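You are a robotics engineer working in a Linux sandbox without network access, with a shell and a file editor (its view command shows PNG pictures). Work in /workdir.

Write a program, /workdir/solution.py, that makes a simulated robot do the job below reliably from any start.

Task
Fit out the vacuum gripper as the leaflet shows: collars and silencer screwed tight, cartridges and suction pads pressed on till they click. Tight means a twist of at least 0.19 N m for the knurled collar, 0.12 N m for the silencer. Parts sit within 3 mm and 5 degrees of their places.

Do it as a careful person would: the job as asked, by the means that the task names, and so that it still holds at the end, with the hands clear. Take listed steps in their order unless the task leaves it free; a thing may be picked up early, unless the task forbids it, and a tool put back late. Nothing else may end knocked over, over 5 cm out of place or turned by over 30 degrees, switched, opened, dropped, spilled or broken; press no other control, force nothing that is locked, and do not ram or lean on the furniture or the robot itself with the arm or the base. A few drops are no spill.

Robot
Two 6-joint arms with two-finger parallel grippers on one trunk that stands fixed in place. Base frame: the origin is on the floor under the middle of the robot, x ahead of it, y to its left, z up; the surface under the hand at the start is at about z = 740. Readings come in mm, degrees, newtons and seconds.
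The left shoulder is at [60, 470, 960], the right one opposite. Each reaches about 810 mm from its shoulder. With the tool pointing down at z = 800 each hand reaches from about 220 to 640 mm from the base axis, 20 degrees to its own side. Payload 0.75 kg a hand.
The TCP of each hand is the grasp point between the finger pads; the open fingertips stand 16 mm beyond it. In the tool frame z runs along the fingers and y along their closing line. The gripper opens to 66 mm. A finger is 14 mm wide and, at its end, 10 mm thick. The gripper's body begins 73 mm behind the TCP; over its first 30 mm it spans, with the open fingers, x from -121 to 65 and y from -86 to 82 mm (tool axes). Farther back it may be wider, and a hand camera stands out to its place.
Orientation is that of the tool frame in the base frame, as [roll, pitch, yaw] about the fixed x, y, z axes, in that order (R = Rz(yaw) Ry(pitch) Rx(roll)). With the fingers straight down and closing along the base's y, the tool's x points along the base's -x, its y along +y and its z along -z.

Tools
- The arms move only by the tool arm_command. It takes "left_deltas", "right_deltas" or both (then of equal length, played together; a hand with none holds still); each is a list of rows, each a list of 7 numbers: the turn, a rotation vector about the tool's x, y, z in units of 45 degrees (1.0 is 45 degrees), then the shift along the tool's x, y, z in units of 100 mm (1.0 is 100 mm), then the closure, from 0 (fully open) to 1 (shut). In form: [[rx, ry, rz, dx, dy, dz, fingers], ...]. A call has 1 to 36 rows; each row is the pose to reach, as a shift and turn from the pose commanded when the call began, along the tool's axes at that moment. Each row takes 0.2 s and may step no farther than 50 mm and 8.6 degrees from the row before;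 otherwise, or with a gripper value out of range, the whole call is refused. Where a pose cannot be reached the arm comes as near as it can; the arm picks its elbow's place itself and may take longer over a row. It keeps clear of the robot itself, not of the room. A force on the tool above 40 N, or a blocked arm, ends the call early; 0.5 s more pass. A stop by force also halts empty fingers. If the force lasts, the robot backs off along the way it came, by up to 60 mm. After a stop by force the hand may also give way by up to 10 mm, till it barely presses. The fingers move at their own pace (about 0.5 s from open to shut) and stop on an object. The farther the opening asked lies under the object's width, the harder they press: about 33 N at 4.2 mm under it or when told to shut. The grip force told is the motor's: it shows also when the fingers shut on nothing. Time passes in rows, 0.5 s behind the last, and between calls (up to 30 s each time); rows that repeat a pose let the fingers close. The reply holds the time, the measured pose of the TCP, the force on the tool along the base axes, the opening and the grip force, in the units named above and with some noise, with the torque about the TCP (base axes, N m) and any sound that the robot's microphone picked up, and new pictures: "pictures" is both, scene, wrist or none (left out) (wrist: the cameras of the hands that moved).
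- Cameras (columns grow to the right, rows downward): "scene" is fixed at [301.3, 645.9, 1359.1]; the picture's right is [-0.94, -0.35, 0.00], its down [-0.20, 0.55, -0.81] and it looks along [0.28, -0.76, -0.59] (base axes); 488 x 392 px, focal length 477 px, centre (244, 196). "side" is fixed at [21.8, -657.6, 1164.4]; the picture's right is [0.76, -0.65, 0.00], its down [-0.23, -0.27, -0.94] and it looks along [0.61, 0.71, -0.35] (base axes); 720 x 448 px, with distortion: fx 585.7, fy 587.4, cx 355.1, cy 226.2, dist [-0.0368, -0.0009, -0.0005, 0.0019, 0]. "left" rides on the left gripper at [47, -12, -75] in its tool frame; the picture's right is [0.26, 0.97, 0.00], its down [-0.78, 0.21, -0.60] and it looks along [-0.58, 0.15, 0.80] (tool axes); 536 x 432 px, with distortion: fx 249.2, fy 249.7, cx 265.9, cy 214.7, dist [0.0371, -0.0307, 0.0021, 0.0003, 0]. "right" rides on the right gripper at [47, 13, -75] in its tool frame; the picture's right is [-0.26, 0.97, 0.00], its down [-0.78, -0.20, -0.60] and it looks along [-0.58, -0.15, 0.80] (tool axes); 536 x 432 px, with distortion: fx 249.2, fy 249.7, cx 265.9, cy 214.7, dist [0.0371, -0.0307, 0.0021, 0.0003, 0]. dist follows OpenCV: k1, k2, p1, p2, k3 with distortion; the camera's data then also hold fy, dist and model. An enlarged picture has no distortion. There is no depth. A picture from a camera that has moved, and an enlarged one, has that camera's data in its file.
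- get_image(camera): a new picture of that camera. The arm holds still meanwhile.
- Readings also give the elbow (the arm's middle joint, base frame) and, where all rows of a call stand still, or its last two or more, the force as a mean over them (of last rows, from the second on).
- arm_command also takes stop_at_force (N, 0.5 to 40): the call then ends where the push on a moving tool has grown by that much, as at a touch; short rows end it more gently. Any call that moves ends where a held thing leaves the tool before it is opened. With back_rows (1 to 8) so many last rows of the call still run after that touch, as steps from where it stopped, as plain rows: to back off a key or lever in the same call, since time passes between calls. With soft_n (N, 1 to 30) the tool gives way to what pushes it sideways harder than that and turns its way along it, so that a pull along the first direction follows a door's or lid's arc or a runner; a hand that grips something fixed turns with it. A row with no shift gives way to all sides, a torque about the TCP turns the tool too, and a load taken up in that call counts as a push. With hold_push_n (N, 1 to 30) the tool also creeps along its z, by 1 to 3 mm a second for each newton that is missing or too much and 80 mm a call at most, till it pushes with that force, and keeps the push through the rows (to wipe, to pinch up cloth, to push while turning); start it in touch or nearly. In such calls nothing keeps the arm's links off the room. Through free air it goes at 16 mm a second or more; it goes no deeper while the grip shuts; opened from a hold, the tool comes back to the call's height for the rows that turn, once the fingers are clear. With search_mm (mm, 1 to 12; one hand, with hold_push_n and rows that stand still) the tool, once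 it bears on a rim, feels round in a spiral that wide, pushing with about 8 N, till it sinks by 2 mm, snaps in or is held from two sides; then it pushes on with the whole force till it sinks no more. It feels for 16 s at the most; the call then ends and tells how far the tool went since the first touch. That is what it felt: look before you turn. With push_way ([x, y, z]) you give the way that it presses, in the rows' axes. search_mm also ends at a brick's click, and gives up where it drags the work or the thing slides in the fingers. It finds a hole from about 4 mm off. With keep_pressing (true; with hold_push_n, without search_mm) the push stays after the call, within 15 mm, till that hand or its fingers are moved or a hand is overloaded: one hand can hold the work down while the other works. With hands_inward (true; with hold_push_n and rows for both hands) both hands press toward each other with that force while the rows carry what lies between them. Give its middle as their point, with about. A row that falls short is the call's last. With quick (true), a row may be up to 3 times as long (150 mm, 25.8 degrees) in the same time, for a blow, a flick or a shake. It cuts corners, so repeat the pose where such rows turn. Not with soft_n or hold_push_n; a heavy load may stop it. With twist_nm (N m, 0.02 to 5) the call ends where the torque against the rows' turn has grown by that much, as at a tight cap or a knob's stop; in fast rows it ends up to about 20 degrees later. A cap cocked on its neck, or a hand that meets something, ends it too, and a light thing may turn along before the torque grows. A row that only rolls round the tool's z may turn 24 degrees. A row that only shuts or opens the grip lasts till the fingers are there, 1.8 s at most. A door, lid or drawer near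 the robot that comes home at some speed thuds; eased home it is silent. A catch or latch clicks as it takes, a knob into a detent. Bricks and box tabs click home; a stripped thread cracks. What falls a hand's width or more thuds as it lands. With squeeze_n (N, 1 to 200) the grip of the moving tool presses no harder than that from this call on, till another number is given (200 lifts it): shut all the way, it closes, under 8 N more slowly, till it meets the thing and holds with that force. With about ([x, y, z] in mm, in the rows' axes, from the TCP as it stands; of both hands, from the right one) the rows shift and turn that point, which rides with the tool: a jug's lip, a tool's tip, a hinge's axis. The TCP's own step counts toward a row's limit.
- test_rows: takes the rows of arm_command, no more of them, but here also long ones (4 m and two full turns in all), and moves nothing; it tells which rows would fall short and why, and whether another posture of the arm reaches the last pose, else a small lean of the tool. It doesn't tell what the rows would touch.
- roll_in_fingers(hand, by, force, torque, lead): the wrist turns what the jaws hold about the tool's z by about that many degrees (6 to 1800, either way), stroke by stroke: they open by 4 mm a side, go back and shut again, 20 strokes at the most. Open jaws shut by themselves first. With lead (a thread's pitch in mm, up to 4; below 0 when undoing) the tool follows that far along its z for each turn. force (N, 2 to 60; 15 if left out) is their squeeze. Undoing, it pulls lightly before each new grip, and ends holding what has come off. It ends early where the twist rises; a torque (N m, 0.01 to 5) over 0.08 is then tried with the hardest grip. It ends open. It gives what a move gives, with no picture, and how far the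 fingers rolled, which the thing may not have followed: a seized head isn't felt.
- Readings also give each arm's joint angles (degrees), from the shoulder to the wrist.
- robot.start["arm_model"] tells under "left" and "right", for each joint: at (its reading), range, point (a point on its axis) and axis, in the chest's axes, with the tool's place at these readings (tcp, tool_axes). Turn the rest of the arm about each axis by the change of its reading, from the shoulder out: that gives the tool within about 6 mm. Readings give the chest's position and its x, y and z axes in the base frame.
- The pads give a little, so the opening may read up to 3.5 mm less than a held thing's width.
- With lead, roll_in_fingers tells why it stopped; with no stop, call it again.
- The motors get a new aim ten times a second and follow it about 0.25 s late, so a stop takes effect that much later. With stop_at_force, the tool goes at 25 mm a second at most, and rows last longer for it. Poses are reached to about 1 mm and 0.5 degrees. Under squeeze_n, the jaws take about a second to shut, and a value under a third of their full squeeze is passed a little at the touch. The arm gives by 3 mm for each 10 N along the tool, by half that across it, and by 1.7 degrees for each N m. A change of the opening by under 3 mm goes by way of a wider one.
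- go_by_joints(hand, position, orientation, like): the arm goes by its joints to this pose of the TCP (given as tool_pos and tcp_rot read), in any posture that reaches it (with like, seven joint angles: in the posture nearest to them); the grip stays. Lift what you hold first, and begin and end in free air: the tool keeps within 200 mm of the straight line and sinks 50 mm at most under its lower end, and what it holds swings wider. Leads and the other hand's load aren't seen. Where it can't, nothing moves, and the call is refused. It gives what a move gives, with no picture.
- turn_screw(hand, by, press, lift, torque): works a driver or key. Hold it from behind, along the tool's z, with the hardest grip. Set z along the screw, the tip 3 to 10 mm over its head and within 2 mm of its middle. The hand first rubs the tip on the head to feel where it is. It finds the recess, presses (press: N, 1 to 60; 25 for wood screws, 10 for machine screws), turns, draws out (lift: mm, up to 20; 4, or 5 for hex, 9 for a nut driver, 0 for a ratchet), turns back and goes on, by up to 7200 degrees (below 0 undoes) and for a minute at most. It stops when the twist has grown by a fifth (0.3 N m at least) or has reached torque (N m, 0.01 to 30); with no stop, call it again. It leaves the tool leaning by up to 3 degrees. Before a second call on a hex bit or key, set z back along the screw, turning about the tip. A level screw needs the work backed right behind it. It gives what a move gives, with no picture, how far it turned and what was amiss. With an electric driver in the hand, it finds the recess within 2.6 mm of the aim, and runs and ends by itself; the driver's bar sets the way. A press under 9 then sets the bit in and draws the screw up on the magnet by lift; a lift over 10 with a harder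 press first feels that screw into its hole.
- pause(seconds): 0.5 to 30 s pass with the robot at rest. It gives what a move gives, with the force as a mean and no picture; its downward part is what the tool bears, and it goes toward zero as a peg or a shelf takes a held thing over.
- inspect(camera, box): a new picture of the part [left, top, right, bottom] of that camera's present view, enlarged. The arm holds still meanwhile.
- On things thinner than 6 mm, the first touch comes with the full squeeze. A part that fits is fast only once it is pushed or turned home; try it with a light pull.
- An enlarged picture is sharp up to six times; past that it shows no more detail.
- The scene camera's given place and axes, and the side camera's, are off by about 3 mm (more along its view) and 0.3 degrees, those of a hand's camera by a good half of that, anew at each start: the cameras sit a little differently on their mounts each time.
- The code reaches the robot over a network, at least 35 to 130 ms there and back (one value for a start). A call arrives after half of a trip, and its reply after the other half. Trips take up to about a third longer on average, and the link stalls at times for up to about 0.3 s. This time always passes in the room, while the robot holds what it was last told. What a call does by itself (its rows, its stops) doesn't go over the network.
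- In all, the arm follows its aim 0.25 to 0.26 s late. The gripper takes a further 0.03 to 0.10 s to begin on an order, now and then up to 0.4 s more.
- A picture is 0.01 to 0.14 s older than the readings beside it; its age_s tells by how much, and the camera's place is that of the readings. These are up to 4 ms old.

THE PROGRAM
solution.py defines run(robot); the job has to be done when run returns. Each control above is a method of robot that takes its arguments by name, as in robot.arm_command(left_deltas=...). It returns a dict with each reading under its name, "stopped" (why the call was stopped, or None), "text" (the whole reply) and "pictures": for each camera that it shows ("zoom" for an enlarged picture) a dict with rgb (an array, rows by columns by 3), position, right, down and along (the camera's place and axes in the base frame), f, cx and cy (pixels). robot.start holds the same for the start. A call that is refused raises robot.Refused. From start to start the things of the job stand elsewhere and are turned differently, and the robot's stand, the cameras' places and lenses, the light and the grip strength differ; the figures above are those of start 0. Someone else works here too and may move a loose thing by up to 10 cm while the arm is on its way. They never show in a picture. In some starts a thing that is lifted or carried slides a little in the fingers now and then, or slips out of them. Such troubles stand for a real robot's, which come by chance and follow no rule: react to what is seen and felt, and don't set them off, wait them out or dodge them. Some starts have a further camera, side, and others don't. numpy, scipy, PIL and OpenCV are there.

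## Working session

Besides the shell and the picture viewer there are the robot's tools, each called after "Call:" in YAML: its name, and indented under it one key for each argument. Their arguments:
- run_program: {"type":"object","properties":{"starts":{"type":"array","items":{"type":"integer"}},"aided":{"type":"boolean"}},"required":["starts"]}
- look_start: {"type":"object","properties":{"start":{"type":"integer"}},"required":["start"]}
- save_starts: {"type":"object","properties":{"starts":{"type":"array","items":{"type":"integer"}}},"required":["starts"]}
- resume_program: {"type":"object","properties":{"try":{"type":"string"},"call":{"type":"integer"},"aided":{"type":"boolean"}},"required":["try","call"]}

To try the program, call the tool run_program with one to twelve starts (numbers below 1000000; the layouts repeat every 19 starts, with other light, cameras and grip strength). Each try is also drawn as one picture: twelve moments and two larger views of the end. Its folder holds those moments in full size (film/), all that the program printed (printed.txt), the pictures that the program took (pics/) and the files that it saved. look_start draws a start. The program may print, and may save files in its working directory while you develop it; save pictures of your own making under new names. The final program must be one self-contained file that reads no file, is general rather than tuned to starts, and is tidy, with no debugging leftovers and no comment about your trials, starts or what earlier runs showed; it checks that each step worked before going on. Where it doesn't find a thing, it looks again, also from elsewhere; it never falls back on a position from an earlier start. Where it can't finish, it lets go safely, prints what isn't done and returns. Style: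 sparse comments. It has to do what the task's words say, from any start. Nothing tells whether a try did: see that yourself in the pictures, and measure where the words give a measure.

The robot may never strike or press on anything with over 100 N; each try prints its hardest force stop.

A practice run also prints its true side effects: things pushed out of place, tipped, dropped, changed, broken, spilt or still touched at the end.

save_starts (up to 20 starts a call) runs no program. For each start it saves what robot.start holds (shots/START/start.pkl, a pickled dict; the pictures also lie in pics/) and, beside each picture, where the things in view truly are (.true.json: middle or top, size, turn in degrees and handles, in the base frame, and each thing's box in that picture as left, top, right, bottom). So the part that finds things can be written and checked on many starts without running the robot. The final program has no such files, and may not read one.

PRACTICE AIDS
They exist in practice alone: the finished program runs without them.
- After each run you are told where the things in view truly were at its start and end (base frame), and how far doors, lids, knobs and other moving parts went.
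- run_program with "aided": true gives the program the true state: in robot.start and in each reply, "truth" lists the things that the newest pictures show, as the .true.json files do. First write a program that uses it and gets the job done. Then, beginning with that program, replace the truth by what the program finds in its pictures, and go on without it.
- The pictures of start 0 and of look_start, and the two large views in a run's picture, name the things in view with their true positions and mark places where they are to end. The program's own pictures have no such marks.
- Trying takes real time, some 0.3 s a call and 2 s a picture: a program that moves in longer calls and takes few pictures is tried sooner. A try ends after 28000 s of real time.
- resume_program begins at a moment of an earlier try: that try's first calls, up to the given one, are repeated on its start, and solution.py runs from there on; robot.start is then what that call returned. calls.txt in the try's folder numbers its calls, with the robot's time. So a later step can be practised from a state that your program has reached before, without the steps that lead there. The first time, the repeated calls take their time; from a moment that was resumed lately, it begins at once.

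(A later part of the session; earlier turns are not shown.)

```bash
cd /workdir && cat src/d_see* src/e_hunt* src/f_arm*
```

```text
# ---------------------------------------------------------------- seeing

class View:
    """One picture with its lens."""

    def __init__(self, pic):
        self.rgb = pic["rgb"]
        self.focal = np.array([pic["f"], pic.get("fy", pic["f"])])
        self.centre = np.array([pic["cx"], pic["cy"]]) - 0.5
        self.dist = pic.get("dist", [0] * 5)
        u, _, vt = np.linalg.svd(np.array([pic["right"], pic["down"], pic["along"]], float).T)
        self.pose = frame(u @ vt, pic["position"])
        self.size = np.array(self.rgb.shape[1::-1])
        self.tone = cv2.GaussianBlur(np.sqrt(self.rgb.astype(np.float32) + 12), (0, 0), 0.7)
        self.maps, self.hues, self.fingers = None, {}, ()

    def pixels(self, Q):
        x, y = (Q[:, :2] / np.maximum(Q[:, 2:], 1.0)).T
        k1, k2, p1, p2, k3 = self.dist
        r2 = np.minimum(x * x + y * y, 2.5)
        g = 1 + r2 * (k1 + r2 * (k2 + r2 * k3))
        return self.focal * np.c_[x * g + 2 * p1 * x * y + p2 * (r2 + 2 * x * x),
                                  y * g + p1 * (r2 + 2 * y * y) + 2 * p2 * x * y] + self.centre

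    def tint_map(self, hue):
        """A half-size map of where the picture has this hue."""
        if hue not in self.hues:
            h, s, v = cv2.split(cv2.cvtColor(self.rgb.astype(np.float32) / 255, cv2.COLOR_RGB2HSV))
            like = np.exp(-0.5 * (((h - hue + 180) % 360 - 180) / 9) ** 2) * np.clip((s - 0.25) / 0.2, 0, 1)
            like = cv2.dilate(cv2.blur(like * (v > 0.12), (2, 2)), np.ones((5, 5), np.uint8))
            self.hues[hue] = np.pad(like[::2, ::2], 1)
        return self.hues[hue]

    def tinted(self, hue, Q):
        at = (self.pixels(Q) / 2 + 1).astype(np.float32)[None]
        return cv2.remap(self.tint_map(hue), at, None, cv2.INTER_LINEAR)[0]

    def crossings(self, uv, normal, reach):
        """Offsets and strengths of the edges met along each normal."""
        steps = np.arange(-reach - 1, reach + 2)[None, :, None] * normal[:, None]
        along = np.c_[-normal[:, 1], normal[:, 0]]
        strip = sum(cv2.remap(self.tone, ((uv + o * along)[:, None] + steps).astype(np.float32), None,
                              cv2.INTER_LINEAR, borderMode=cv2.BORDER_REPLICATE) for o in (-1.2, 0, 1.2))
        g = np.linalg.norm(strip[:, 2:] - strip[:, :-2], axis=2) / 3
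        a, b, c = g[:, :-2], g[:, 1:-1], g[:, 2:]
        peak = (b > a) & (b >= c)
        offset = np.arange(1 - reach, reach) + peak * 0.5 * (a - c) / np.minimum(a - 2 * b + c, -1e-6)
        strength = peak * b * b / (b * b + 0.6)
        keep = np.argsort(-strength, axis=1)[:, :6]
        return np.take_along_axis(offset, keep, 1), np.take_along_axis(strength, keep, 1)

    def edge_maps(self):
        """Half-size maps of edge strength for six directions, less their clutter."""
        if self.maps is None:
            gx, gy = (cv2.Sobel(self.tone, cv2.CV_32F, *o, scale=0.25) for o in ((1, 0), (0, 1)))
            xx, yy, xy = (gx * gx).sum(2), (gy * gy).sum(2), (gx * gy).sum(2)
            size, angle = np.hypot(xx - yy, 2 * xy), np.arctan2(2 * xy, xx - yy)
            maps = []
            for k in range(6):
                m = size / (size + 1.2) * np.maximum(np.cos(angle - k * np.pi / 3), 0) ** 2
                m = cv2.dilate(m.astype(np.float32), np.ones((3, 3), np.uint8))[::2, ::2]
                maps.append(np.pad(cv2.GaussianBlur(m, (0, 0), 1.0) - cv2.GaussianBlur(m, (0, 0), 6), 1))
            self.maps = np.array(maps)
        return self.maps


class Body:
    """Shapes that move together. free holds, as columns, the nudges it may be off by (one sigma)."""

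    def __init__(self, pose, items, free=None):
        self.pose, self.items = pose, items
        self.free = np.zeros((6, 0)) if free is None else free


def on_table(shift, turn=0.0):
    return np.diag([shift, shift, 0, 0, 0, turn * DEG])[:, [0, 1, 5]]


def behind_fingers(Q, fingers, margin):
    """Which points (camera axes) the convex pieces of the fingers cover."""
    xy = Q[:, :2] / np.maximum(Q[:, 2:], 1.0)
    covered = np.zeros(len(Q), bool)
    for V in fingers:
        H = cv2.convexHull((V[:, :2] / V[:, 2:]).astype(np.float32))[:, 0].astype(float)
        side = unit(np.roll(H, -1, 0) - H)
        out = np.c_[side[:, 1], -side[:, 0]]
        covered |= (xy @ out.T - (H * out).sum(1) < margin).all(1)
    return covered


class Fit:
    """Lays the edges of some bodies onto a picture, by moving the camera and the bodies."""

    def __init__(self, view, eye, free, bodies, screens=(), margin=0.02):
        self.view, self.eye0, self.bodies = view, eye, bodies
        self.frees = [free] + [b.free for b in bodies]
        self.cuts = np.cumsum([0] + [f.shape[1] for f in self.frees])
        self.screens, self.margin = list(screens), margin
        self.put(np.zeros(self.cuts[-1]))
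        self.score, self.spread = 0.0, np.eye(self.cuts[-1])
        self.hits = self.weights = np.zeros(0)
        self.owner = np.zeros((0, 2), int)

    def put(self, x):
        self.x = x
        moves = [f @ x[a:b] for f, a, b in zip(self.frees, self.cuts, self.cuts[1:])]
        self.eye = nudge(self.eye0, moves[0])
        self.poses = [nudge(b.pose, m) for b, m in zip(self.bodies, moves[1:])]

    def visible(self, P, solids):
        """Which of the points are in the picture, and hidden by neither the fingers nor the solids."""
        Q = apply(inv(self.eye), P)
        uv = self.view.pixels(Q)
        seen = (Q[:, 2] > 20) & (uv > 4).all(1) & (uv < self.view.size - 5).all(1)
        seen &= ~behind_fingers(Q, self.view.fingers, self.margin)
        for shape, pose in solids:
            k, back = np.flatnonzero(seen), inv(pose)
            seen[k] = ~shape.hides(apply(back, P[k]), apply(back, self.eye[:3, 3]))
        return seen

    def sample(self):
        """Picks the edge points that are in plain view."""
        solids, rows = list(self.screens), [np.zeros((0, 9))]
        for i, (body, pose) in enumerate(zip(self.bodies, self.poses)):
            for j, (shape, place) in enumerate(body.items):
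                solids.append((shape, pose @ place))
                e = shape.outline(apply(inv(pose @ place), self.eye[:3, 3]))
                e = e[e[:, 6] > 0]
                rows.append(np.c_[apply(place, e[:, :3]), e[:, 3:6] @ place[:3, :3].T, e[:, 6],
                                  np.full(len(e), i), np.full(len(e), j)])
        self.take(np.vstack(rows))
        self.take(self.rows[self.visible(self.placed()[0], solids)])
        return len(self.rows) >= 12

    def take(self, rows):
        self.rows, self.weights, self.owner = rows, rows[:, 6], rows[:, 7:].astype(int)
        self.hits = np.zeros(len(rows))

    def placed(self):
        T = np.array(self.poses)[self.owner[:, 0]]
        arm, tangent = (np.einsum("nij,nj->ni", T[:, :3, :3], self.rows[:, k:k + 3]) for k in (0, 3))
        return arm + T[:, :3, 3], tangent, arm

    def flow(self):
        """Pixels of the points, their normals, and how they move with each unknown."""
        P, tangent, arm = self.placed()
        to_eye = inv(self.eye)
        Q = apply(to_eye, P)
        uv = self.view.pixels(Q)
        G = np.stack([(self.view.pixels(Q + 0.01 * a) - uv) / 0.01 for a in self.eye[:3, :3]], 2)
        t = unit(np.einsum("nij,nj->ni", G, tangent))
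        J = np.zeros((len(P), 2, len(self.x)))
        for i, (free, a, b) in enumerate(zip(self.frees, self.cuts, self.cuts[1:])):
            if b > a:
                k = self.owner[:, 0] == i - 1 if i else slice(None)
                lever = arm[k] if i else P - self.eye[:3, 3]
                J[k, :, a:b] = (1 if i else -1) * np.concatenate([G[k], np.cross(lever[:, None], G[k])], 2) @ free
        return uv, np.c_[t[:, 1], -t[:, 0]], J

    def settle(self, widths):
        uv, normal, J = self.flow()
        offsets, strengths = self.view.crossings(uv, normal, int(2.2 * widths[0]) + 2)
        J = np.einsum("ni,nij->nj", normal, J)
        step = np.zeros(len(self.x))
        for width in widths:
            miss = offsets - (J @ step)[:, None]
            w = strengths * np.exp(-0.5 * (miss / width) ** 2)
            self.hits = w.max(1)
            w *= (self.weights / (w.sum(1) + 0.25) / max(width, 1.5) ** 2)[:, None]
            H = J.T @ (J * w.sum(1)[:, None]) + np.eye(len(step))
            step = np.linalg.solve(H, J.T @ (w * offsets).sum(1) - self.x)
        self.spread = np.linalg.inv(H)
        self.put(self.x + step)
        self.score = float(self.hits @ self.weights / self.weights.sum())

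    def guesses(self, count):
        """The best places on a grid along the directions in which the picture is least sure."""
        uv, normal, J = (a[::1 + len(self.rows) // 350] for a in self.flow())
        _, size, ways = np.linalg.svd(J.reshape(-1, J.shape[2]) / np.sqrt(len(J)), full_matrices=False)
        steps = np.ceil(2.8 * size[:4] / 3.5).astype(int)
        while np.prod(2 * steps + 1) > 7000:
            steps = np.floor(steps * 0.9).astype(int)
        grid = np.stack(np.meshgrid(*[np.arange(-n, n + 1) * 2.8 / max(n, 1) for n in steps]), -1)
        grid = grid.reshape(-1, len(steps))
        grid = grid[(grid ** 2).sum(1) < 11] @ ways[:len(steps)]
        maps = self.view.edge_maps()
        at = (uv / 2 + 1.5).astype(np.float32) + np.tensordot(grid.astype(np.float32) / 2, J.astype(np.float32), (1, 2))
        col, row = (np.clip(at[..., k], 0, maps.shape[2 - k] - 1).astype(np.int32) for k in (0, 1))
        way = np.round(np.arctan2(normal[:, 1], normal[:, 0]) * 6 / np.pi).astype(int) % 6
        worth = maps[way, row, col].mean(1) - 0.002 * (grid ** 2).sum(1)
        found = []
        for _ in range(count):
            k = worth.argmax()
            if np.isfinite(worth[k]):
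                found.append(self.x + grid[k])
            worth[np.linalg.norm((grid - grid[k]) @ ways.T * size, axis=1) < 8] = -np.inf
        return found

    def run(self, tries=3):
        if not self.sample():
            return self
        results = []
        for x in [self.x] + (self.guesses(tries) if tries else []):
            self.put(x)
            self.settle((5, 4, 3, 2.5, 2))
            self.settle((2.5, 2, 1.5, 1.2))
            results.append((self.score - 0.002 * self.x @ self.x, len(results), self.x))
        self.put(max(results)[2])
        self.score = 0.0
        if self.sample():
            self.settle((2.5, 2, 1.5, 1.2))
            self.settle((1.2, 1.0, 1.0))
        return self.run(8) if 0 < tries < 8 and self.score < 0.55 else self

    def support(self, body, item=None):
        """The share of a body's, or of one item's, edges that the picture bears out, and their number."""
        k = self.owner[:, 0] == body
        if item is not None:
            k &= self.owner[:, 1] == item
        return float(self.hits[k] @ self.weights[k] / max(self.weights[k].sum(), 1e-6)), int(k.sum())


def hunt(view, items, centre, span, yaws, count, step=4.0):
    """The likeliest poses on the table of a body, within span of centre."""
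    to_eye, eye = inv(view.pose), view.pose[:3, 3]
    (fx, fy), (cx, cy) = view.focal, view.centre
    lens = np.array([[fx / 2, 0, cx / 2 + 1], [0, fy / 2, cy / 2 + 1], [0, 0, 1]]) @ to_eye[:3]
    size = tuple(int(2 * s / step) + 1 for s in span)
    corner = np.array([-span[0], -span[1], 0])

    def swept(image, point):
        H = lens @ np.c_[[step, 0, 0, 0], [0, step, 0, 0], np.r_[point + corner, 1]]
        return cv2.warpPerspective(image, H, size, flags=cv2.WARP_INVERSE_MAP | cv2.INTER_LINEAR)

    worth = np.zeros((len(yaws), size[1], size[0]), np.float32)
    for total, yaw in zip(worth, yaws):
        pose = flat(centre[0], centre[1], yaw, TABLE)
        placed = [(shape, pose @ place) for shape, place in items]
        edges = [(T, s.outline(apply(inv(T), eye))) for s, T in placed]
        E = np.vstack([np.c_[apply(T, e[:, :3]), e[:, 3:6] @ T[:3, :3].T][e[:, 6] > 0] for T, e in edges])
        for shape, T in placed:
            E = E[~shape.hides(apply(inv(T), E[:, :3]), apply(inv(T), eye))]
        E = E[::1 + len(E) // 130]
        way = view.pixels(apply(to_eye, E[:, :3] + E[:, 3:])) - view.pixels(apply(to_eye, E[:, :3]))
        for point, k in zip(E[:, :3], np.round(np.arctan2(-way[:, 0], way[:, 1]) * 6 / np.pi).astype(int) % 6):
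            total += swept(view.edge_maps()[k], point) / len(E)
        tints = [(hue, apply(T, point)) for shape, T in placed for hue, point in shape.tints]
        for hue, point in tints:
            total += swept(view.tint_map(hue), point) * 0.2 / max(len(tints), 4)
    found = []
    for _ in range(count):
        k, row, col = np.unravel_index(worth.argmax(), worth.shape)
        found.append(flat(centre[0] - span[0] + col * step, centre[1] - span[1] + row * step, yaws[k], TABLE))
        near = np.cos(np.asarray(yaws) - yaws[k]) > np.cos(20 * DEG)
        worth[near, max(row - 4, 0):row + 5, max(col - 4, 0):col + 5] = -1
    return found


def find(view, items, centre, span, yaws):
    """The pose of a body in a fixed camera's picture, and how well the picture bears it out."""
    best = (0.0, None)
    for pose in hunt(view, items, centre, span, yaws, 4):
        fit = Fit(view, view.pose, np.zeros((6, 0)), [Body(pose, items, on_table(5, 3))]).run(0)
        tints = [view.tinted(hue, apply(inv(view.pose) @ fit.poses[0] @ place, [point]))[0]
                 for shape, place in items for hue, point in shape.tints]
        score = fit.score + 0.3 * (np.mean(tints) - 0.8 if tints else 0)
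        best = max(best, (score, fit.poses[0]), key=first)
    return best


# ---------------------------------------------------------------- arms

# Friction lets each joint lag its command by PLAY; its weight adds SAG times as much.
PLAY = np.array([0.16, 0.98, 0.38, 0.1, 0.2, 0.17]) * DEG
SAG = np.array([0, 1.2, 1.0, 0, 0.2, 0])
LOCAL = np.array([1.2, 1.2, 1.2, 0.4 * DEG, 0.4 * DEG, 0.4 * DEG])
FINE = [0, 1, 4]
SPAN = 66.0
REACH, STEADY_REACH = 599.0, 583.0
WRIST = np.array([0.0, 0.0, -200.0])
TWISTED, SLIPPED = "torque grew", "left the tool"


class Trouble(Exception):
    """A step that did not work."""


def cross_matrix(v):
    return np.array([[0, -v[2], v[1]], [v[2], 0, -v[0]], [-v[1], v[0], 0]])


def lean(heading, tilt):
    """Fingers down, their tips tilted away along heading, the camera on the near side."""
    return rot(UP * heading) @ rot([0, np.pi - tilt, 0])


def moved(T, by):
    return frame(T[:3, :3], T[:3, 3] + by)


def raised(T, height):
    return moved(T, UP * height)


def between(A, B, mm, degrees):
    d = gap(B, A)
    n = int(max(np.linalg.norm(d[:3]) / mm, np.linalg.norm(d[3:]) / (degrees * DEG))) + 1
    return [nudge(A, d * (k + 1) / n) for k in range(n)]


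class Chain:
    """The arm as its motors reckon it."""

    def __init__(self, model, chest):
        self.joints = [k for k, (lo, hi) in enumerate(model["range"]) if hi > lo]
        self.at, self.range = (np.radians(model[k])[self.joints] for k in ("at", "range"))
        self.points = apply(chest, model["point"])[self.joints]
        self.axes = unit(np.array(model["axis"])[self.joints] @ chest[:3, :3].T)
        self.tool = chest @ frame(Rotation.from_matrix(np.transpose(model["tool_axes"])).as_matrix(), model["tcp"])

    def forward(self, q):
        """The tool's pose and its Jacobian."""
        R, t, axes, points = np.eye(3), np.zeros(3), np.zeros((6, 3)), np.zeros((6, 3))
        for k in range(6):
            axes[k], points[k] = R @ self.axes[k], R @ self.points[k] + t
            R = R @ rot(self.axes[k] * (q[k] - self.at[k]))
            t = points[k] - R @ self.points[k]
        T = frame(R, t) @ self.tool
        return T, np.vstack([np.cross(axes, T[:3, 3] - points).T, axes.T])


class Arm:
    """Moves one hand to true poses: takes up the play in its joints and learns how its readings err."""

    def __init__(self, robot, side):
        start = robot.start
        self.robot, self.side = robot, side
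        self.chain = Chain(start["arm_model"][side], frame(np.transpose(start["chest axes"]), start["chest position"]))
        self.q = self.aim = np.radians(start[side + "_joint angles"])[self.chain.joints]
        self.closure = 0.0
        self.error = np.zeros(15)
        self.doubt = np.diag(np.r_[np.array([1.5, 1.5, 1.5, 2.5, 2.5, 2.5]) * DEG, 7, 7, 4, LOCAL] ** 2)
        self.read(start)
        told = frame(Rotation.from_euler("xyz", start[side + "_tcp_rot"], degrees=True).as_matrix(),
                     start[side + "_tool_pos"])
        self.mount = inv(told) @ View(start["pictures"][side]).pose
        self.roll_way = np.sign(self.chain.axes[5] @ self.chain.tool[:3, 2])
        self.held = self.hold = None
        self.clicked = False

    def read(self, reply):
        q = np.radians(reply[self.side + "_joint angles"])[self.chain.joints]
        self.forget(abs(q - self.q))
        self.q, self.opening = q, reply[self.side + "_opening"]
        self.push = reply[self.side + "_wrist_force"][2]
        if self.push < 5:
            self.aim = np.clip(self.aim, q - self.slack(q), q + self.slack(q))
        self.twist = -self.chain.forward(q)[0][:3, 2] @ reply[self.side + "_ft_torque"]

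    def forget(self, travel):
        kept = np.exp(-np.linalg.norm(travel * [3, 3, 3, 2, 2, 1]) - 0.02 * (travel.max() > 0.2 * DEG))
        fade = np.r_[np.ones(9), np.full(6, kept)]
        self.error *= fade
        self.doubt = self.doubt * np.outer(fade, fade) + np.diag(
            np.r_[travel * 0.01 * DEG * [1, 1, 1, 2, 2, 0.2], 0, 0, 0, (1 - kept ** 2) * LOCAL ** 2])

    def true(self, q):
        T, J = self.chain.forward(q + self.error[:6])
        return nudge(T, self.error[9:] + np.r_[self.error[6:9], 0, 0, 0]), J

    @property
    def pose(self):
        return self.true(self.q)[0]

    @property
    def shoulder(self):
        return self.chain.points[1] + self.error[6:9]

    @property
    def rolled(self):
        return self.roll_way * self.q[5] / DEG

    def eye_doubt(self):
        """The camera's pose, how it hangs on the errors, and its covariance."""
        T, J = self.true(self.q)
        eye, shift = T @ self.mount, np.eye(6)
        shift[:3, 3:] = -cross_matrix(eye[:3, 3] - T[:3, 3])
        H = shift @ np.c_[J, np.eye(6)[:, :3], np.eye(6)]
        return eye, H, H @ self.doubt @ H.T

    def learn(self, seen, spread):
        """Takes in where a picture has put the camera."""
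        for _ in range(3):
            eye, H, S = self.eye_doubt()
            K = self.doubt @ H.T @ np.linalg.inv(S)
            self.error += K @ gap(seen, eye)
        self.doubt -= K @ (S - np.linalg.inv(np.linalg.inv(spread) + np.linalg.inv(S))) @ K.T

    def stretch(self, T):
        return np.linalg.norm(apply(T, WRIST) - self.shoulder)

    def drawn_in(self, T):
        """T, moved level towards the shoulder as far as the reach asks for."""
        d = apply(T, WRIST) - self.shoulder
        over = max(np.hypot(*d[:2]) - np.sqrt(REACH ** 2 - d[2] ** 2), 0)
        return moved(T, -over * unit(d * [1, 1, 0]))

    def solve(self, T, q=None):
        """Joint angles for T, near q or else in the arm's usual posture."""
        if q is None:
            out = apply(T, WRIST) - self.shoulder
            turn = np.arctan2(out[1], out[0])
            q = np.array([turn * np.sign(self.chain.axes[0][2]), 0.4, 1.3, 0, 1.3, 0])
            q[5] = self.roll_way * rotvec(self.chain.forward(q)[0][:3, :3].T @ T[:3, :3])[2]
        for _ in range(25):
            at, J = self.true(q)
            miss = gap(T, at)
            if np.linalg.norm(miss * [1, 1, 1, 200, 200, 200]) < 0.02:
                return q
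            step = np.linalg.lstsq(J, miss, rcond=None)[0]
            q = np.clip(q + step * min(1, 0.25 / abs(step).max()), *self.chain.range.T)
        raise Trouble("the %s hand cannot reach there" % self.side)

    def at_ease(self, T):
        """Whether T is reached with the wrist bent and the joints clear of their ends."""
        try:
            q = self.solve(T)
        except Trouble:
            return False
        return q[4] > 18 * DEG and abs(q[3]) < 95 * DEG and abs(q[:, None] - self.chain.range).min() > 2.5 * DEG

    def slack(self, q):
        out = np.hypot(*(apply(self.chain.forward(q)[0], WRIST) - self.chain.points[1])[:2])
        return PLAY * [1, out / 530, 1, 1, 1, 1]

    def play(self, aims, **options):
        """Commands these joint angles, one after the other."""
        goals = [self.chain.forward(aim - SAG * self.slack(aim))[0] for aim in [self.aim, *aims]]
        poses = goals[:1]
        for goal in goals[1:]:
            poses += between(poses[-1], goal, 48, 23.5 if "twist_nm" in options else 8.4)
        for k in range(0, len(poses) - 1, 36):
            steps = [inv(poses[k]) @ T for T in poses[k + 1:k + 37]]
            rows = [[*map(float, np.r_[rotvec(T[:3, :3]) / (45 * DEG), T[:3, 3] / 100]), self.closure] for T in steps]
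            reply = self.robot.arm_command(**{self.side + "_deltas": rows}, **options)
            self.aim = aims[-1]
            self.read(reply)
            self.clicked |= any(sound in str(reply.get("heard")) for sound in ("snap", "click"))
            if reply["stopped"] or "search_mm" in options:
                self.aim = self.q + SAG * self.slack(self.q)
                if "search_mm" in options or "twist_nm" in options and any(end in reply["stopped"] for end in (TWISTED, SLIPPED)):
                    break
                raise Trouble(reply["stopped"])
        return reply

    def drive(self, path):
        """Goes through joint angles, each joint led by its play."""
        reached, aims = self.q, [self.aim]
        for q in path:
            moves = abs(q - reached) > 0.025 * DEG
            aims.append(np.where(moves, q + self.slack(q) * np.sign(q - reached), aims[-1]))
            reached = np.where(moves, q, reached)
        self.play(aims[1:])

    def joints_along(self, poses, q):
        path = [q]
        for T in poses:
            path.append(self.solve(T, path[-1]))
        return path

    def line(self, *goals, mm=10.0):
        poses = [self.pose]
        for T in goals:
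            poses += between(poses[-1], self.drawn_in(T), mm, 5)
        self.drive(self.joints_along(poses[1:], self.q)[1:])

    def shift(self, point, step, lead=0.9):
        """Moves a point (tool axes) a little, by waist, shoulder and wrist alone."""
        T, J = self.true(self.q)
        J = J[:3] - cross_matrix(T[:3, :3] @ point) @ J[3:]
        by = np.zeros(6)
        by[FINE] = np.linalg.solve(J[:, FINE], step)
        slack = self.slack(self.q)
        way = np.sign(by) * (abs(by) > 0.2 * slack)
        start = self.aim + lead * way * np.clip(slack - way * (self.aim - self.q), 0, 2 * slack)
        self.play([start + by / 2, start + by])

    def roll(self, to, pace, twist=5.0):
        """Rolls the wrist alone to that angle. Tells what ended it early, if anything did."""
        by = np.eye(6)[5] * self.roll_way * (to - self.rolled) * DEG
        n = int(min(abs(to - self.rolled) / pace + 1, 36))
        return self.play([self.aim + by * (k + 1) / n for k in range(n)], twist_nm=twist)["stopped"] or ""

    def fingers(self, opening, **options):
        self.closure = float(np.clip(1 - opening / SPAN, 0, 1))
        self.play([self.aim], **options)

    def picture(self):
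        view = View(self.play([self.aim], pictures="wrist")["pictures"][self.side])
        view.fingers = [apply(inv(self.mount), V) for V in finger_pieces(self.opening)]
        return view
```

```bash
cd /workdir && cat src/g_bench* src/h_plan* src/h_stray*
```

```text
# ---------------------------------------------------------------- the bench

class Thing:
    """Something on the bench. Its place is given on its base, or in the room if it has none."""

    def __init__(self, kind, place, base=None, free=None):
        self.kind, self.place, self.base, self.free = kind, place, base, free

    @property
    def pose(self):
        return self.base.pose @ self.place if self.base else self.place

    @property
    def shape(self):
        return SHAPES[self.kind]


class Bench:
    """What stands where, kept up to date from the pictures."""

    def __init__(self, robot):
        self.robot = robot
        self.frame, self.leaflet = Thing("frame", None), Thing("leaflet", None)
        self.boards = [Thing(kind, None) for kind in STOCK]
        self.things = [self.frame, self.leaflet] + self.boards
        for board in self.boards:
            self.things += [Thing(kind, flat(x, y, 0, z), board) for kind, x, y, z in STOCK[board.kind]]
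        self.lost = []

    def put(self, part, place, base=None):
        part.place, part.base, part.free = place, base, None if base else on_table(2.5, 5 * (slant(place) > 45))
        self.things.append(part)

    def lose(self, part):
        if part in self.things:
            self.things.remove(part)
        self.lost.append(part)

    def group(self, root):
        return [root] + [t for t in self.things if t.base is root]

    def items(self, root):
        return [(t.shape, HERE if t is root else t.place) for t in self.group(root)]

    def snap(self, camera):
        return View(self.robot.get_image(camera=camera)["pictures"][camera])

    def survey(self, more_views):
        """Finds fixture, boards and leaflet in the scene picture, or else in one of the further views."""
        self.scene = self.first_scene = self.snap("scene")
        for view in chain([self.scene], more_views):
            for root in [self.frame, *self.boards, self.leaflet]:
                if root.place is None:
                    yaws = np.arange(-60, 61, 2) if root is self.leaflet else np.arange(0, 360, 6)
                    area = ((700, 0), (200, 360)) if root is self.leaflet else ((480, 0), (240, 480))
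                    score, place = find(view, self.items(root), *area, yaws * DEG)
                    if score > (0.5 if view is self.scene else 0.42):
                        root.place = place
                        root.free = on_table(*((4, 1.5) if view is self.scene else (10, 3))) if root in self.boards else None
            missing = [t.kind for t in self.things if t.place is None]
            if not missing:
                return
        raise Trouble("the %s is not to be found" % missing[0])

    def follow_boards(self):
        """Looks whether a board has been moved."""
        view = self.scene = self.snap("scene")
        for board in self.boards:
            yaws = rotvec(board.place[:3, :3])[2] + np.arange(-48, 49, 4) * DEG
            score, place = find(view, self.items(board), board.place[:2, 3], (130, 130), yaws)
            if score > 0.3:
                board.place, board.free = place, on_table(4, 1.5)

    def calibrate(self, arm):
        """Finds how the camera sits on the hand, from the fingers in its picture."""
        view = arm.picture()
        view.fingers = ()
        free = np.diag([2.2] * 3 + [0.2 * DEG] * 3)
        fit = Fit(view, arm.mount, free, [Body(HERE, [(finger_shape(arm.opening), HERE)])]).run(4)
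        if fit.score > 0.55:
            arm.mount = fit.eye
        return fit

    def look(self, arm, view=None):
        """Corrects the hand's pose, and those of the loose things. Tells how well each thing shows."""
        view = view or arm.picture()
        eye, _, S = arm.eye_doubt()
        roots = [t for t in self.things if t.base is None and t is not self.leaflet]
        free = np.linalg.cholesky(S)
        screens = [(self.leaflet.shape, self.leaflet.pose)] + ([(arm.held.shape, arm.pose @ arm.hold)] if arm.held else [])
        fit = Fit(view, eye, free, [Body(t.place, self.items(t), t.free) for t in roots], screens).run()
        self.fit = fit
        if fit.score < 0.42:
            return {}
        arm.learn(fit.eye, 4 * free @ fit.spread[:6, :6] @ free.T)
        shown = {}
        for k, root in enumerate(roots):
            share, count = fit.support(k)
            if root.free is not None and share > 0.4 and count > 20:
                root.place = fit.poses[k]
                if root in self.boards:
                    root.free = on_table(1.0, 0.4)
            for j, thing in enumerate(self.group(root)):
                share, count = fit.support(k, j)
                if count > 15:
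                    shown[thing] = share
        return shown

    def look_at_grip(self, arm, view):
        """Corrects how the held part sits between the fingers. True if it is seen there."""
        pivot = frame(None, PINCH)
        fits = []
        for loose in (1, 3):
            free = np.diag([1.2 * loose, 0.3, 1.2 * loose, 1.0 * DEG, 3 * loose * DEG])
            body = Body(pivot, [(arm.held.shape, inv(pivot) @ arm.hold)], np.vstack([free, np.zeros(5)]))
            fits.append(Fit(view, arm.mount, np.zeros((6, 0)), [body], margin=0.008).run())
        fit = self.fit.also = fits[fits[1].score > fits[0].score + 0.1]
        if fit.score > 0.35:
            arm.hold = fit.poses[0] @ inv(pivot) @ arm.hold
        return fit.score > 0.35

    def gauge(self, arm, part):
        """Corrects how high a fitted part sits and how it leans. True if it is seen there."""
        spec, view = PARTS[part.kind], arm.picture()
        self.look(arm, view)
        screens = [(t.shape, t.pose) for t in self.group(self.frame) if t is not part]
        pivot, loose, fits = frame(None, UP * 6), (4 if spec.clicks else 0.5) * DEG, []
        for height in {part.place[2, 3], TOP + spec.rest, TOP + spec.home}:
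            body = Body(self.frame.pose @ flat(*part.place[:2, 3], 0, height) @ pivot, [(part.shape, inv(pivot))],
                        np.diag([0.8, 0.8, 3, loose, loose, 0])[:, :5])
            fits.append(Fit(view, arm.pose @ arm.mount, np.zeros((6, 0)), [body], screens).run())
        fit = self.fit.also = max(fits, key=lambda fit: fit.score)
        if fit.score > 0.4:
            seen = inv(self.frame.pose) @ fit.poses[0] @ inv(pivot)
            part.place = frame(seen[:3, :3], (*part.place[:2, 3], seen[2, 3]))
        return fit.score > 0.4

    def close_up(self, point):
        """An enlarged scene picture round a point."""
        view = self.scene
        middle = np.clip(view.pixels(apply(inv(view.pose), [point]))[0], (100, 75), view.size - (100, 75))
        box = np.r_[middle - (100, 75), middle + (100, 75)].astype(int).tolist()
        return View(self.robot.inspect(camera="scene", box=box)["pictures"]["zoom"])

    def level(self, point):
        """The height of the surface under a point."""
        tops = [TABLE]
        for thing in [self.frame] + self.boards:
            p = apply(inv(thing.pose), point)[:2]
            tops += [TABLE + b[5] for b in thing.shape.boxes if (b[:2] < p).all() and (p < b[3:5]).all()]
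        return max(tops)

    def sightings(self, view, part, centre, span):
        """The poses in which the picture may show a stray part, the likeliest first."""
        eye, found = view.pose[:3, 3], []
        for rest, yaws in resting_ways(part.kind):
            for pose in hunt(view, [(part.shape, rest)], centre, (span, span), yaws, 8, 2.5):
                for height in (0, 8, 14, 26, TOP):
                    foot = pose[:3, 3] + (eye - pose[:3, 3]) * height / (eye[2] - TABLE)
                    if abs(self.level(foot) - foot[2]) < 2:
                        T = frame(pose[:3, :3], foot) @ rest
                        score, weight, T = self.match(view, part, T, on_table(3, 8 * (len(yaws) > 1)))
                        if self.vacant(part, T):
                            found.append((score * min(2 * weight, 1) - 0.4 * self.unchanged(part, T), T))
        return [T for _, T in sorted(found, key=first, reverse=True)]

    def vacant(self, part, pose):
        """Whether the part's axis, in that pose, keeps out of all known things."""
        P = apply(pose, np.linspace(3, PARTS[part.kind].height - 3, 5)[:, None] * UP)
        return all(t.shape.distance(apply(inv(t.pose), P)).min() > 0 for t in self.things)

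    def unchanged(self, part, pose):
        """The share of a part in that pose where the scene picture is still as it was at first."""
        view, spec = self.scene, PARTS[part.kind]
        P = apply(pose, [(x, y, u * spec.height) for x in (-4, 4) for y in (-4, 4) for u in (0.25, 0.45, 0.65, 0.85)])
        hidden = np.any([t.shape.hides(apply(inv(t.pose), P), apply(inv(t.pose), view.pose[:3, 3])) for t in self.things], 0)
        at = view.pixels(apply(inv(view.pose), P)).astype(np.float32)[None]
        change = view.tone - self.first_scene.tone
        change = np.linalg.norm(change - np.median(change, (0, 1)), axis=2)
        return np.mean((cv2.remap(change, at, None, cv2.INTER_LINEAR, borderValue=9)[0] < 1.2) & ~hidden)

    def taken(self, view, point):
        """Whether a known part shows at that point of the picture."""
        eye = view.pose[:3, 3]
        rays = [apply(t.pose, UP * PARTS[t.kind].height / 2) - eye for t in self.things if t.kind in PARTS]
        return any(np.linalg.norm(np.cross(ray, unit(point - eye))) < 12 for ray in rays)

    def match(self, view, part, pose, free):
        """How well the picture shows the part near that pose, how much that counts, and the pose that it shows."""
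        spec, screens = PARTS[part.kind], [(t.shape, t.pose) for t in self.things]
        fit = Fit(view, view.pose, np.zeros((6, 0)), [Body(pose, [(part.shape, HERE)], free)], screens).run(0)
        score, middle = fit.score, apply(fit.poses[0], UP * spec.height / 2)
        if not score or self.taken(view, middle):
            return 0.0, 0.0, pose
        points, plain = innards(part.kind)
        P = apply(fit.poses[0], points)
        painted = P[fit.visible(P, screens + [(plain, fit.poses[0])])]
        if spec.hue and len(painted) > 2:
            score += 0.5 * (view.tinted(spec.hue, apply(inv(view.pose), painted)).mean() - 0.8)
        sharp = view.focal[0] / np.linalg.norm(middle - view.pose[:3, 3])
        return score, min(len(fit.hits) / 45, 3 * fit.visible(P, screens).mean(), 1) * min(sharp, 1) ** 2, fit.poses[0]

    def bare_table(self, points, margin):
        """Which of the points had only the table's own colour round them in the scene picture."""
        view = self.scene
        hue, depth, _ = cv2.split(cv2.cvtColor(cv2.blur(view.rgb, (3, 3)).astype(np.float32) / 255, cv2.COLOR_RGB2HSV))
        a = np.arange(16) * np.pi / 8
        ring = np.vstack([np.c_[np.cos(a), np.sin(a), 0 * a] * margin * u for u in (0.3, 0.65, 1)])
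        at = view.pixels(apply(inv(view.pose), (np.array(points)[:, None] + ring).reshape(-1, 3))).astype(np.float32)
        hue, depth = (cv2.remap(m, at.reshape(len(points), -1, 2), None, cv2.INTER_NEAREST) for m in (hue, depth))
        return ((abs(hue - np.median(hue)) < 30) & (depth > 0.4 * np.median(depth))).mean(1)


# ---------------------------------------------------------------- planning

TRAVEL = TABLE + 195
GAPE = 14.0
ROLL_POINT = PINCH * [0, 0, 1]


def pinch_pose(point, R, pinch=PINCH):
    return frame(R, point - R @ pinch)


def tip_depth(R, opening):
    """How far the open fingertips' lowest corner lies under the point where they pinch."""
    return max(-R[2] @ (np.multiply(tip, (1, 0, 1)) - PINCH) for tip in (TIP_NEAR, TIP_FAR)) + abs(R[2, 1]) * opening / 2


def extent(part, pose):
    """The heights of the lowest and the highest point of a part."""
    spec = PARTS[part.kind]
    ends = apply(pose, [(0, 0, 0), (0, 0, spec.height)])[:, 2]
    round_side = spec.width / 2 * np.sin(slant(pose) * DEG)
    return ends.min() - round_side, ends.max() + round_side


def bearing(arm, point):
    return np.arctan2(*(point - arm.shoulder)[1::-1])


def shaft(arm, T):
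    """The way from T up to the height of travel."""
    rise = max(TRAVEL - apply(T, PINCH)[2], 0.0)
    return [arm.drawn_in(raised(T, h)) for h in np.linspace(0, rise, int(np.ceil(rise / 24)) + 1)]


def room(bench, arm, poses, opening, without=(), rise=0.0):
    """The least room that the hand has to spare in these poses, and as it rises from them."""
    P, keep = hand_points(arm.side, opening)
    least = 30.0
    for T in poses:
        W = apply(T, P)
        least = min(least, (W[:, 2] - TABLE - keep).min())
        for thing in bench.things:
            if least < 0:
                break
            if thing not in without:
                Q, (low, high) = apply(inv(thing.pose), W), thing.shape.bounds
                near = ((Q > low - (15, 15, 15 + rise)) & (Q < high + 15)).all(1)
                if near.any():
                    least = min(least, (thing.shape.distance(Q[near], rise) - keep[near]).min())
    return least


def covered(bench, part, pose):
    """Whether a part in that pose would meet the fixture on its way up."""
    spec, (low, high) = PARTS[part.kind], extent(part, pose)
    ends = apply(inv(bench.frame.pose), apply(pose, [(0, 0, 0), (0, 0, spec.height)]) * [1, 1, 0] + UP * high)
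    return low < TABLE + 30 and bench.frame.shape.distance(ends, TOP).min() < spec.width / 2 + 2


@dataclass
class Grip:
    """How the fingers meet a part: their angle to its axis, the height on it, and how far their tips pass the axis."""
    angle: float
    height: float
    depth: float = 0.0

    def leans(self, arm, pose):
        """The ways in which the hand can be turned for it, each with its cost."""
        if not self.depth:
            ahead = bearing(arm, apply(pose, UP * self.height))
            return [(0.05 * abs(turn), lean(ahead + turn * DEG, self.angle * DEG))
                    for turn in (0, 12, -12, 25, -25, 40, -40, 60, -60, 85, -85)]
        ways = [pose[:3, :3] @ lean(spin * DEG, self.angle * DEG) for spin in range(0, 360, 12)]
        return [(40 * (1 + R[2, 2]) + 40 * abs(R[2, 1]), R) for R in ways if R[2, 2] < -0.33 and abs(R[2, 1]) < 0.6]


@dataclass
class Stance:
    """A pose of the hand, its pinching point in the part's axes, and the step aside to where the way up is free."""
    cost: float = np.inf
    pose: np.ndarray = None
    point: np.ndarray = None
    aside: np.ndarray = None


def stance(bench, arm, part, pose, grip, rise, bound=np.inf, backs=(0,)):
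    """The best way to hold the part in that pose with that grip, and to lift it by rise."""
    opening, floor, best = PARTS[part.kind].width + GAPE, extent(part, pose)[0], Stance(bound)
    leans = sorted(grip.leans(arm, pose), key=first)
    for back in backs if floor < TABLE + 30 else (0,):
        for effort, R in leans:
            if effort + 0.5 * back >= best.cost:
                break
            point = apply(pose, UP * grip.height) + R[:, 2] * grip.depth
            point[2] = max(point[2], floor + tip_depth(R, opening) + 1.0)
            T = pinch_pose(point, R)
            aside = back * unit((0.05 * R[:, 0] - R[:, 2]) * [1, 1, 0]) + UP * min(back, 9)
            stretch = max(arm.stretch(T), arm.stretch(raised(T, rise)))
            cost = effort + 0.4 * max(stretch - 572, 0) + 0.5 * back
            if stretch < REACH - 8 and cost < best.cost and not covered(bench, part, moved(pose, aside)):
                spare = room(bench, arm, [moved(T, aside), arm.drawn_in(moved(T, aside + UP * 48))], opening, [part], 48)
                if spare > 0 and back:
                    spare = min(spare, room(bench, arm, [T, moved(T, aside / 2)], opening, [part]))
                cost += 2 * max(3 - spare, 0)
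                if spare > 0 and cost < best.cost and arm.at_ease(T):
                    best = Stance(cost, T, apply(inv(pose), point), aside)
    return best


def grips(part, start, end):
    """The grips, each with its cost, with which a part may be taken from one pose to the other."""
    spec = PARTS[part.kind]
    if standing(start) and standing(end):
        return [(tilt + 2 * max(tilt - 39, 0), Grip(tilt, spec.pinch)) for tilt in range(0, 52, 3)]
    height = spec.height - 6 if standing(end) else spec.height / 2
    return [(0, Grip(angle, height, 5)) for angle in range(-174, 180, 6)]


def carry_plan(bench, arm, part, start, end, rise, bound=np.inf):
    """The cheapest way for one hand to take the part from one pose to another: its cost, and the two stances."""
    best = (bound, None, None)
    for base, grip in grips(part, start, end):
        if base < best[0] and grip.leans(arm, end):
            A = stance(bench, arm, part, start, grip, 25, best[0] - base, (0, 14, 28))
            if A.pose is not None:
                B = stance(bench, arm, part, end, grip, rise, best[0] - base - A.cost)
                if B.pose is not None:
                    best = (base + A.cost + B.cost, A, B)
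    return best


def screw_plan(bench, arm, part, point):
    """The pose in which the hand is to turn the part, its cost, how far it may roll each way, and how wide it opens."""
    for tilt in range(0, 33):
        T = pinch_pose(point, lean(bearing(arm, point), tilt * DEG), ROLL_POINT)
        if arm.stretch(T) < STEADY_REACH:
            for half, gape in ((140, GAPE + 8), (140, GAPE), (90, GAPE), (50, GAPE)):
                poses = [T @ flat(0, 0, a * DEG) for a in np.linspace(-half, half, 11)]
                opening = PARTS[part.kind].width + gape
                if room(bench, arm, poses, opening, [part]) > -1:
                    return tilt + 500 / half, T, half, opening - 2
    return np.inf, None, 0, 0


def clear_spots(bench, part, grid=(-110, 160, 150, 15), margin=16):
    """Places on the bare table, round the fixture, with room for the part."""
    near, far, wide, step = grid
    margin += PARTS[part.kind].width / 2
    P = apply(bench.frame.pose, [(x, y, 0) for x in range(near, far, step) for y in range(-wide, wide + 1, step)])
    clear = bench.bare_table(P, margin) > 0.9
    for thing in bench.things:
        if thing is not part:
            for h in (5, 45):
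                clear &= thing.shape.distance(apply(inv(thing.pose), P + UP * h)) > margin
    return P[clear]


def righting(bench, arms, part):
    """The next carry towards standing a fallen part up: the hand and the end pose.

    A part goes from upside down to lying to upright. Where there is no way to the next of these, it is first
    moved, as it lies, to where there is one.
    """
    spec, pose = PARTS[part.kind], part.pose
    leaning = frame(rot((0, spec.topples * DEG, 0)), UP * spec.width / 2 * np.sin(spec.topples * DEG))
    now, then = (spec.lying, leaning) if slant(pose) > 45 else (spec.upside_down, spec.lying)

    def ends(arm, start, stage, rest):
        turns = (90, -90, 150, -150, 45, -45, 0) if slant(rest) > 1 else (0,)
        poses = (stage @ flat(0, 0, turn * DEG) @ rest for turn in turns)
        return (end for end in poses if carry_plan(bench, arm, part, start, end, 14)[1])

    spots = clear_spots(bench, part, (-210, 160, 210, 30), 30)
    stages = [(arm, flat(*spot[:2], bearing(arm, spot), TABLE))
              for arm in sorted(arms, key=lambda arm: np.linalg.norm(arm.shoulder - pose[:3, 3]))
              for spot in sorted(spots, key=lambda p: abs(np.linalg.norm(arm.shoulder - p) - 520))[:12:2]]
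    for rest, (arm, stage), start in product((then, now), stages, [pose] + [pose @ spec.upside_down] * spec.reversible):
        for end in ends(arm, start, stage, rest):
            if rest is then or next(ends(arm, end, stage, then), None) is not None:
                part.place = start
                return arm, end
    raise Trouble("the %s cannot be stood up" % part.kind)


# ---------------------------------------------------------------- looking for a stray part

class Guess(Thing):
    """A pose that a stray part may have, with the marks that pictures give it."""

    def __init__(self, kind, place, base=None):
        super().__init__(kind, place, base)
        self.marks, self.peers = [(0.3, 0.3)], 0

    @property
    def middle(self):
        return apply(self.pose, UP * PARTS[self.kind].height / 2)

    @property
    def worth(self):
        scores, weights = np.transpose(self.marks)
        return scores @ weights / weights.sum() + 0.06 * (self.base is not None)


class Stray:
    """All the guesses at where a part is, each weighed in all the pictures."""

    def __init__(self, bench, part, seat):
        self.bench, self.part, self.views = bench, part, []
        self.guesses = [Guess(kind, flat(x, y, 0, z), board)
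                        for board in bench.boards for kind, x, y, z in STOCK[board.kind] if kind == part.kind]
        if part.kind == seat.kind:
            heights = {PARTS[part.kind].rest, PARTS[part.kind].home}
            self.guesses += [Guess(part.kind, flat(*seat.at, 0, TOP + height), bench.frame) for height in heights]

    @property
    def best(self):
        return max(self.guesses, key=lambda guess: guess.worth)

    def mark(self, guess, view):
        score, weight, pose = self.bench.match(view, self.part, guess.pose, np.eye(6)[:, :3] * 2)
        if not guess.base and not view.fingers:
            score -= 0.4 * self.bench.unchanged(self.part, pose)
        guess.marks.append((score, weight * (1 if view.fingers else 0.5)))

    def weigh(self, view, centre, span, peering=False):
        """Takes in a picture, which may also suggest new guesses within span of centre."""
        for pose in self.bench.sightings(view, self.part, centre, span)[:5]:
            guess = Guess(self.part.kind, pose)
            guess.peers = max((g.peers for g in self.guesses if np.linalg.norm(g.middle - guess.middle) < 40), default=0)
            self.guesses.append(guess)
            for earlier in self.views:
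                self.mark(guess, earlier)
        self.views.append(view)
        for guess in self.guesses:
            self.mark(guess, view)
            guess.peers += peering and np.linalg.norm((guess.middle - centre)[:2]) < 40
```

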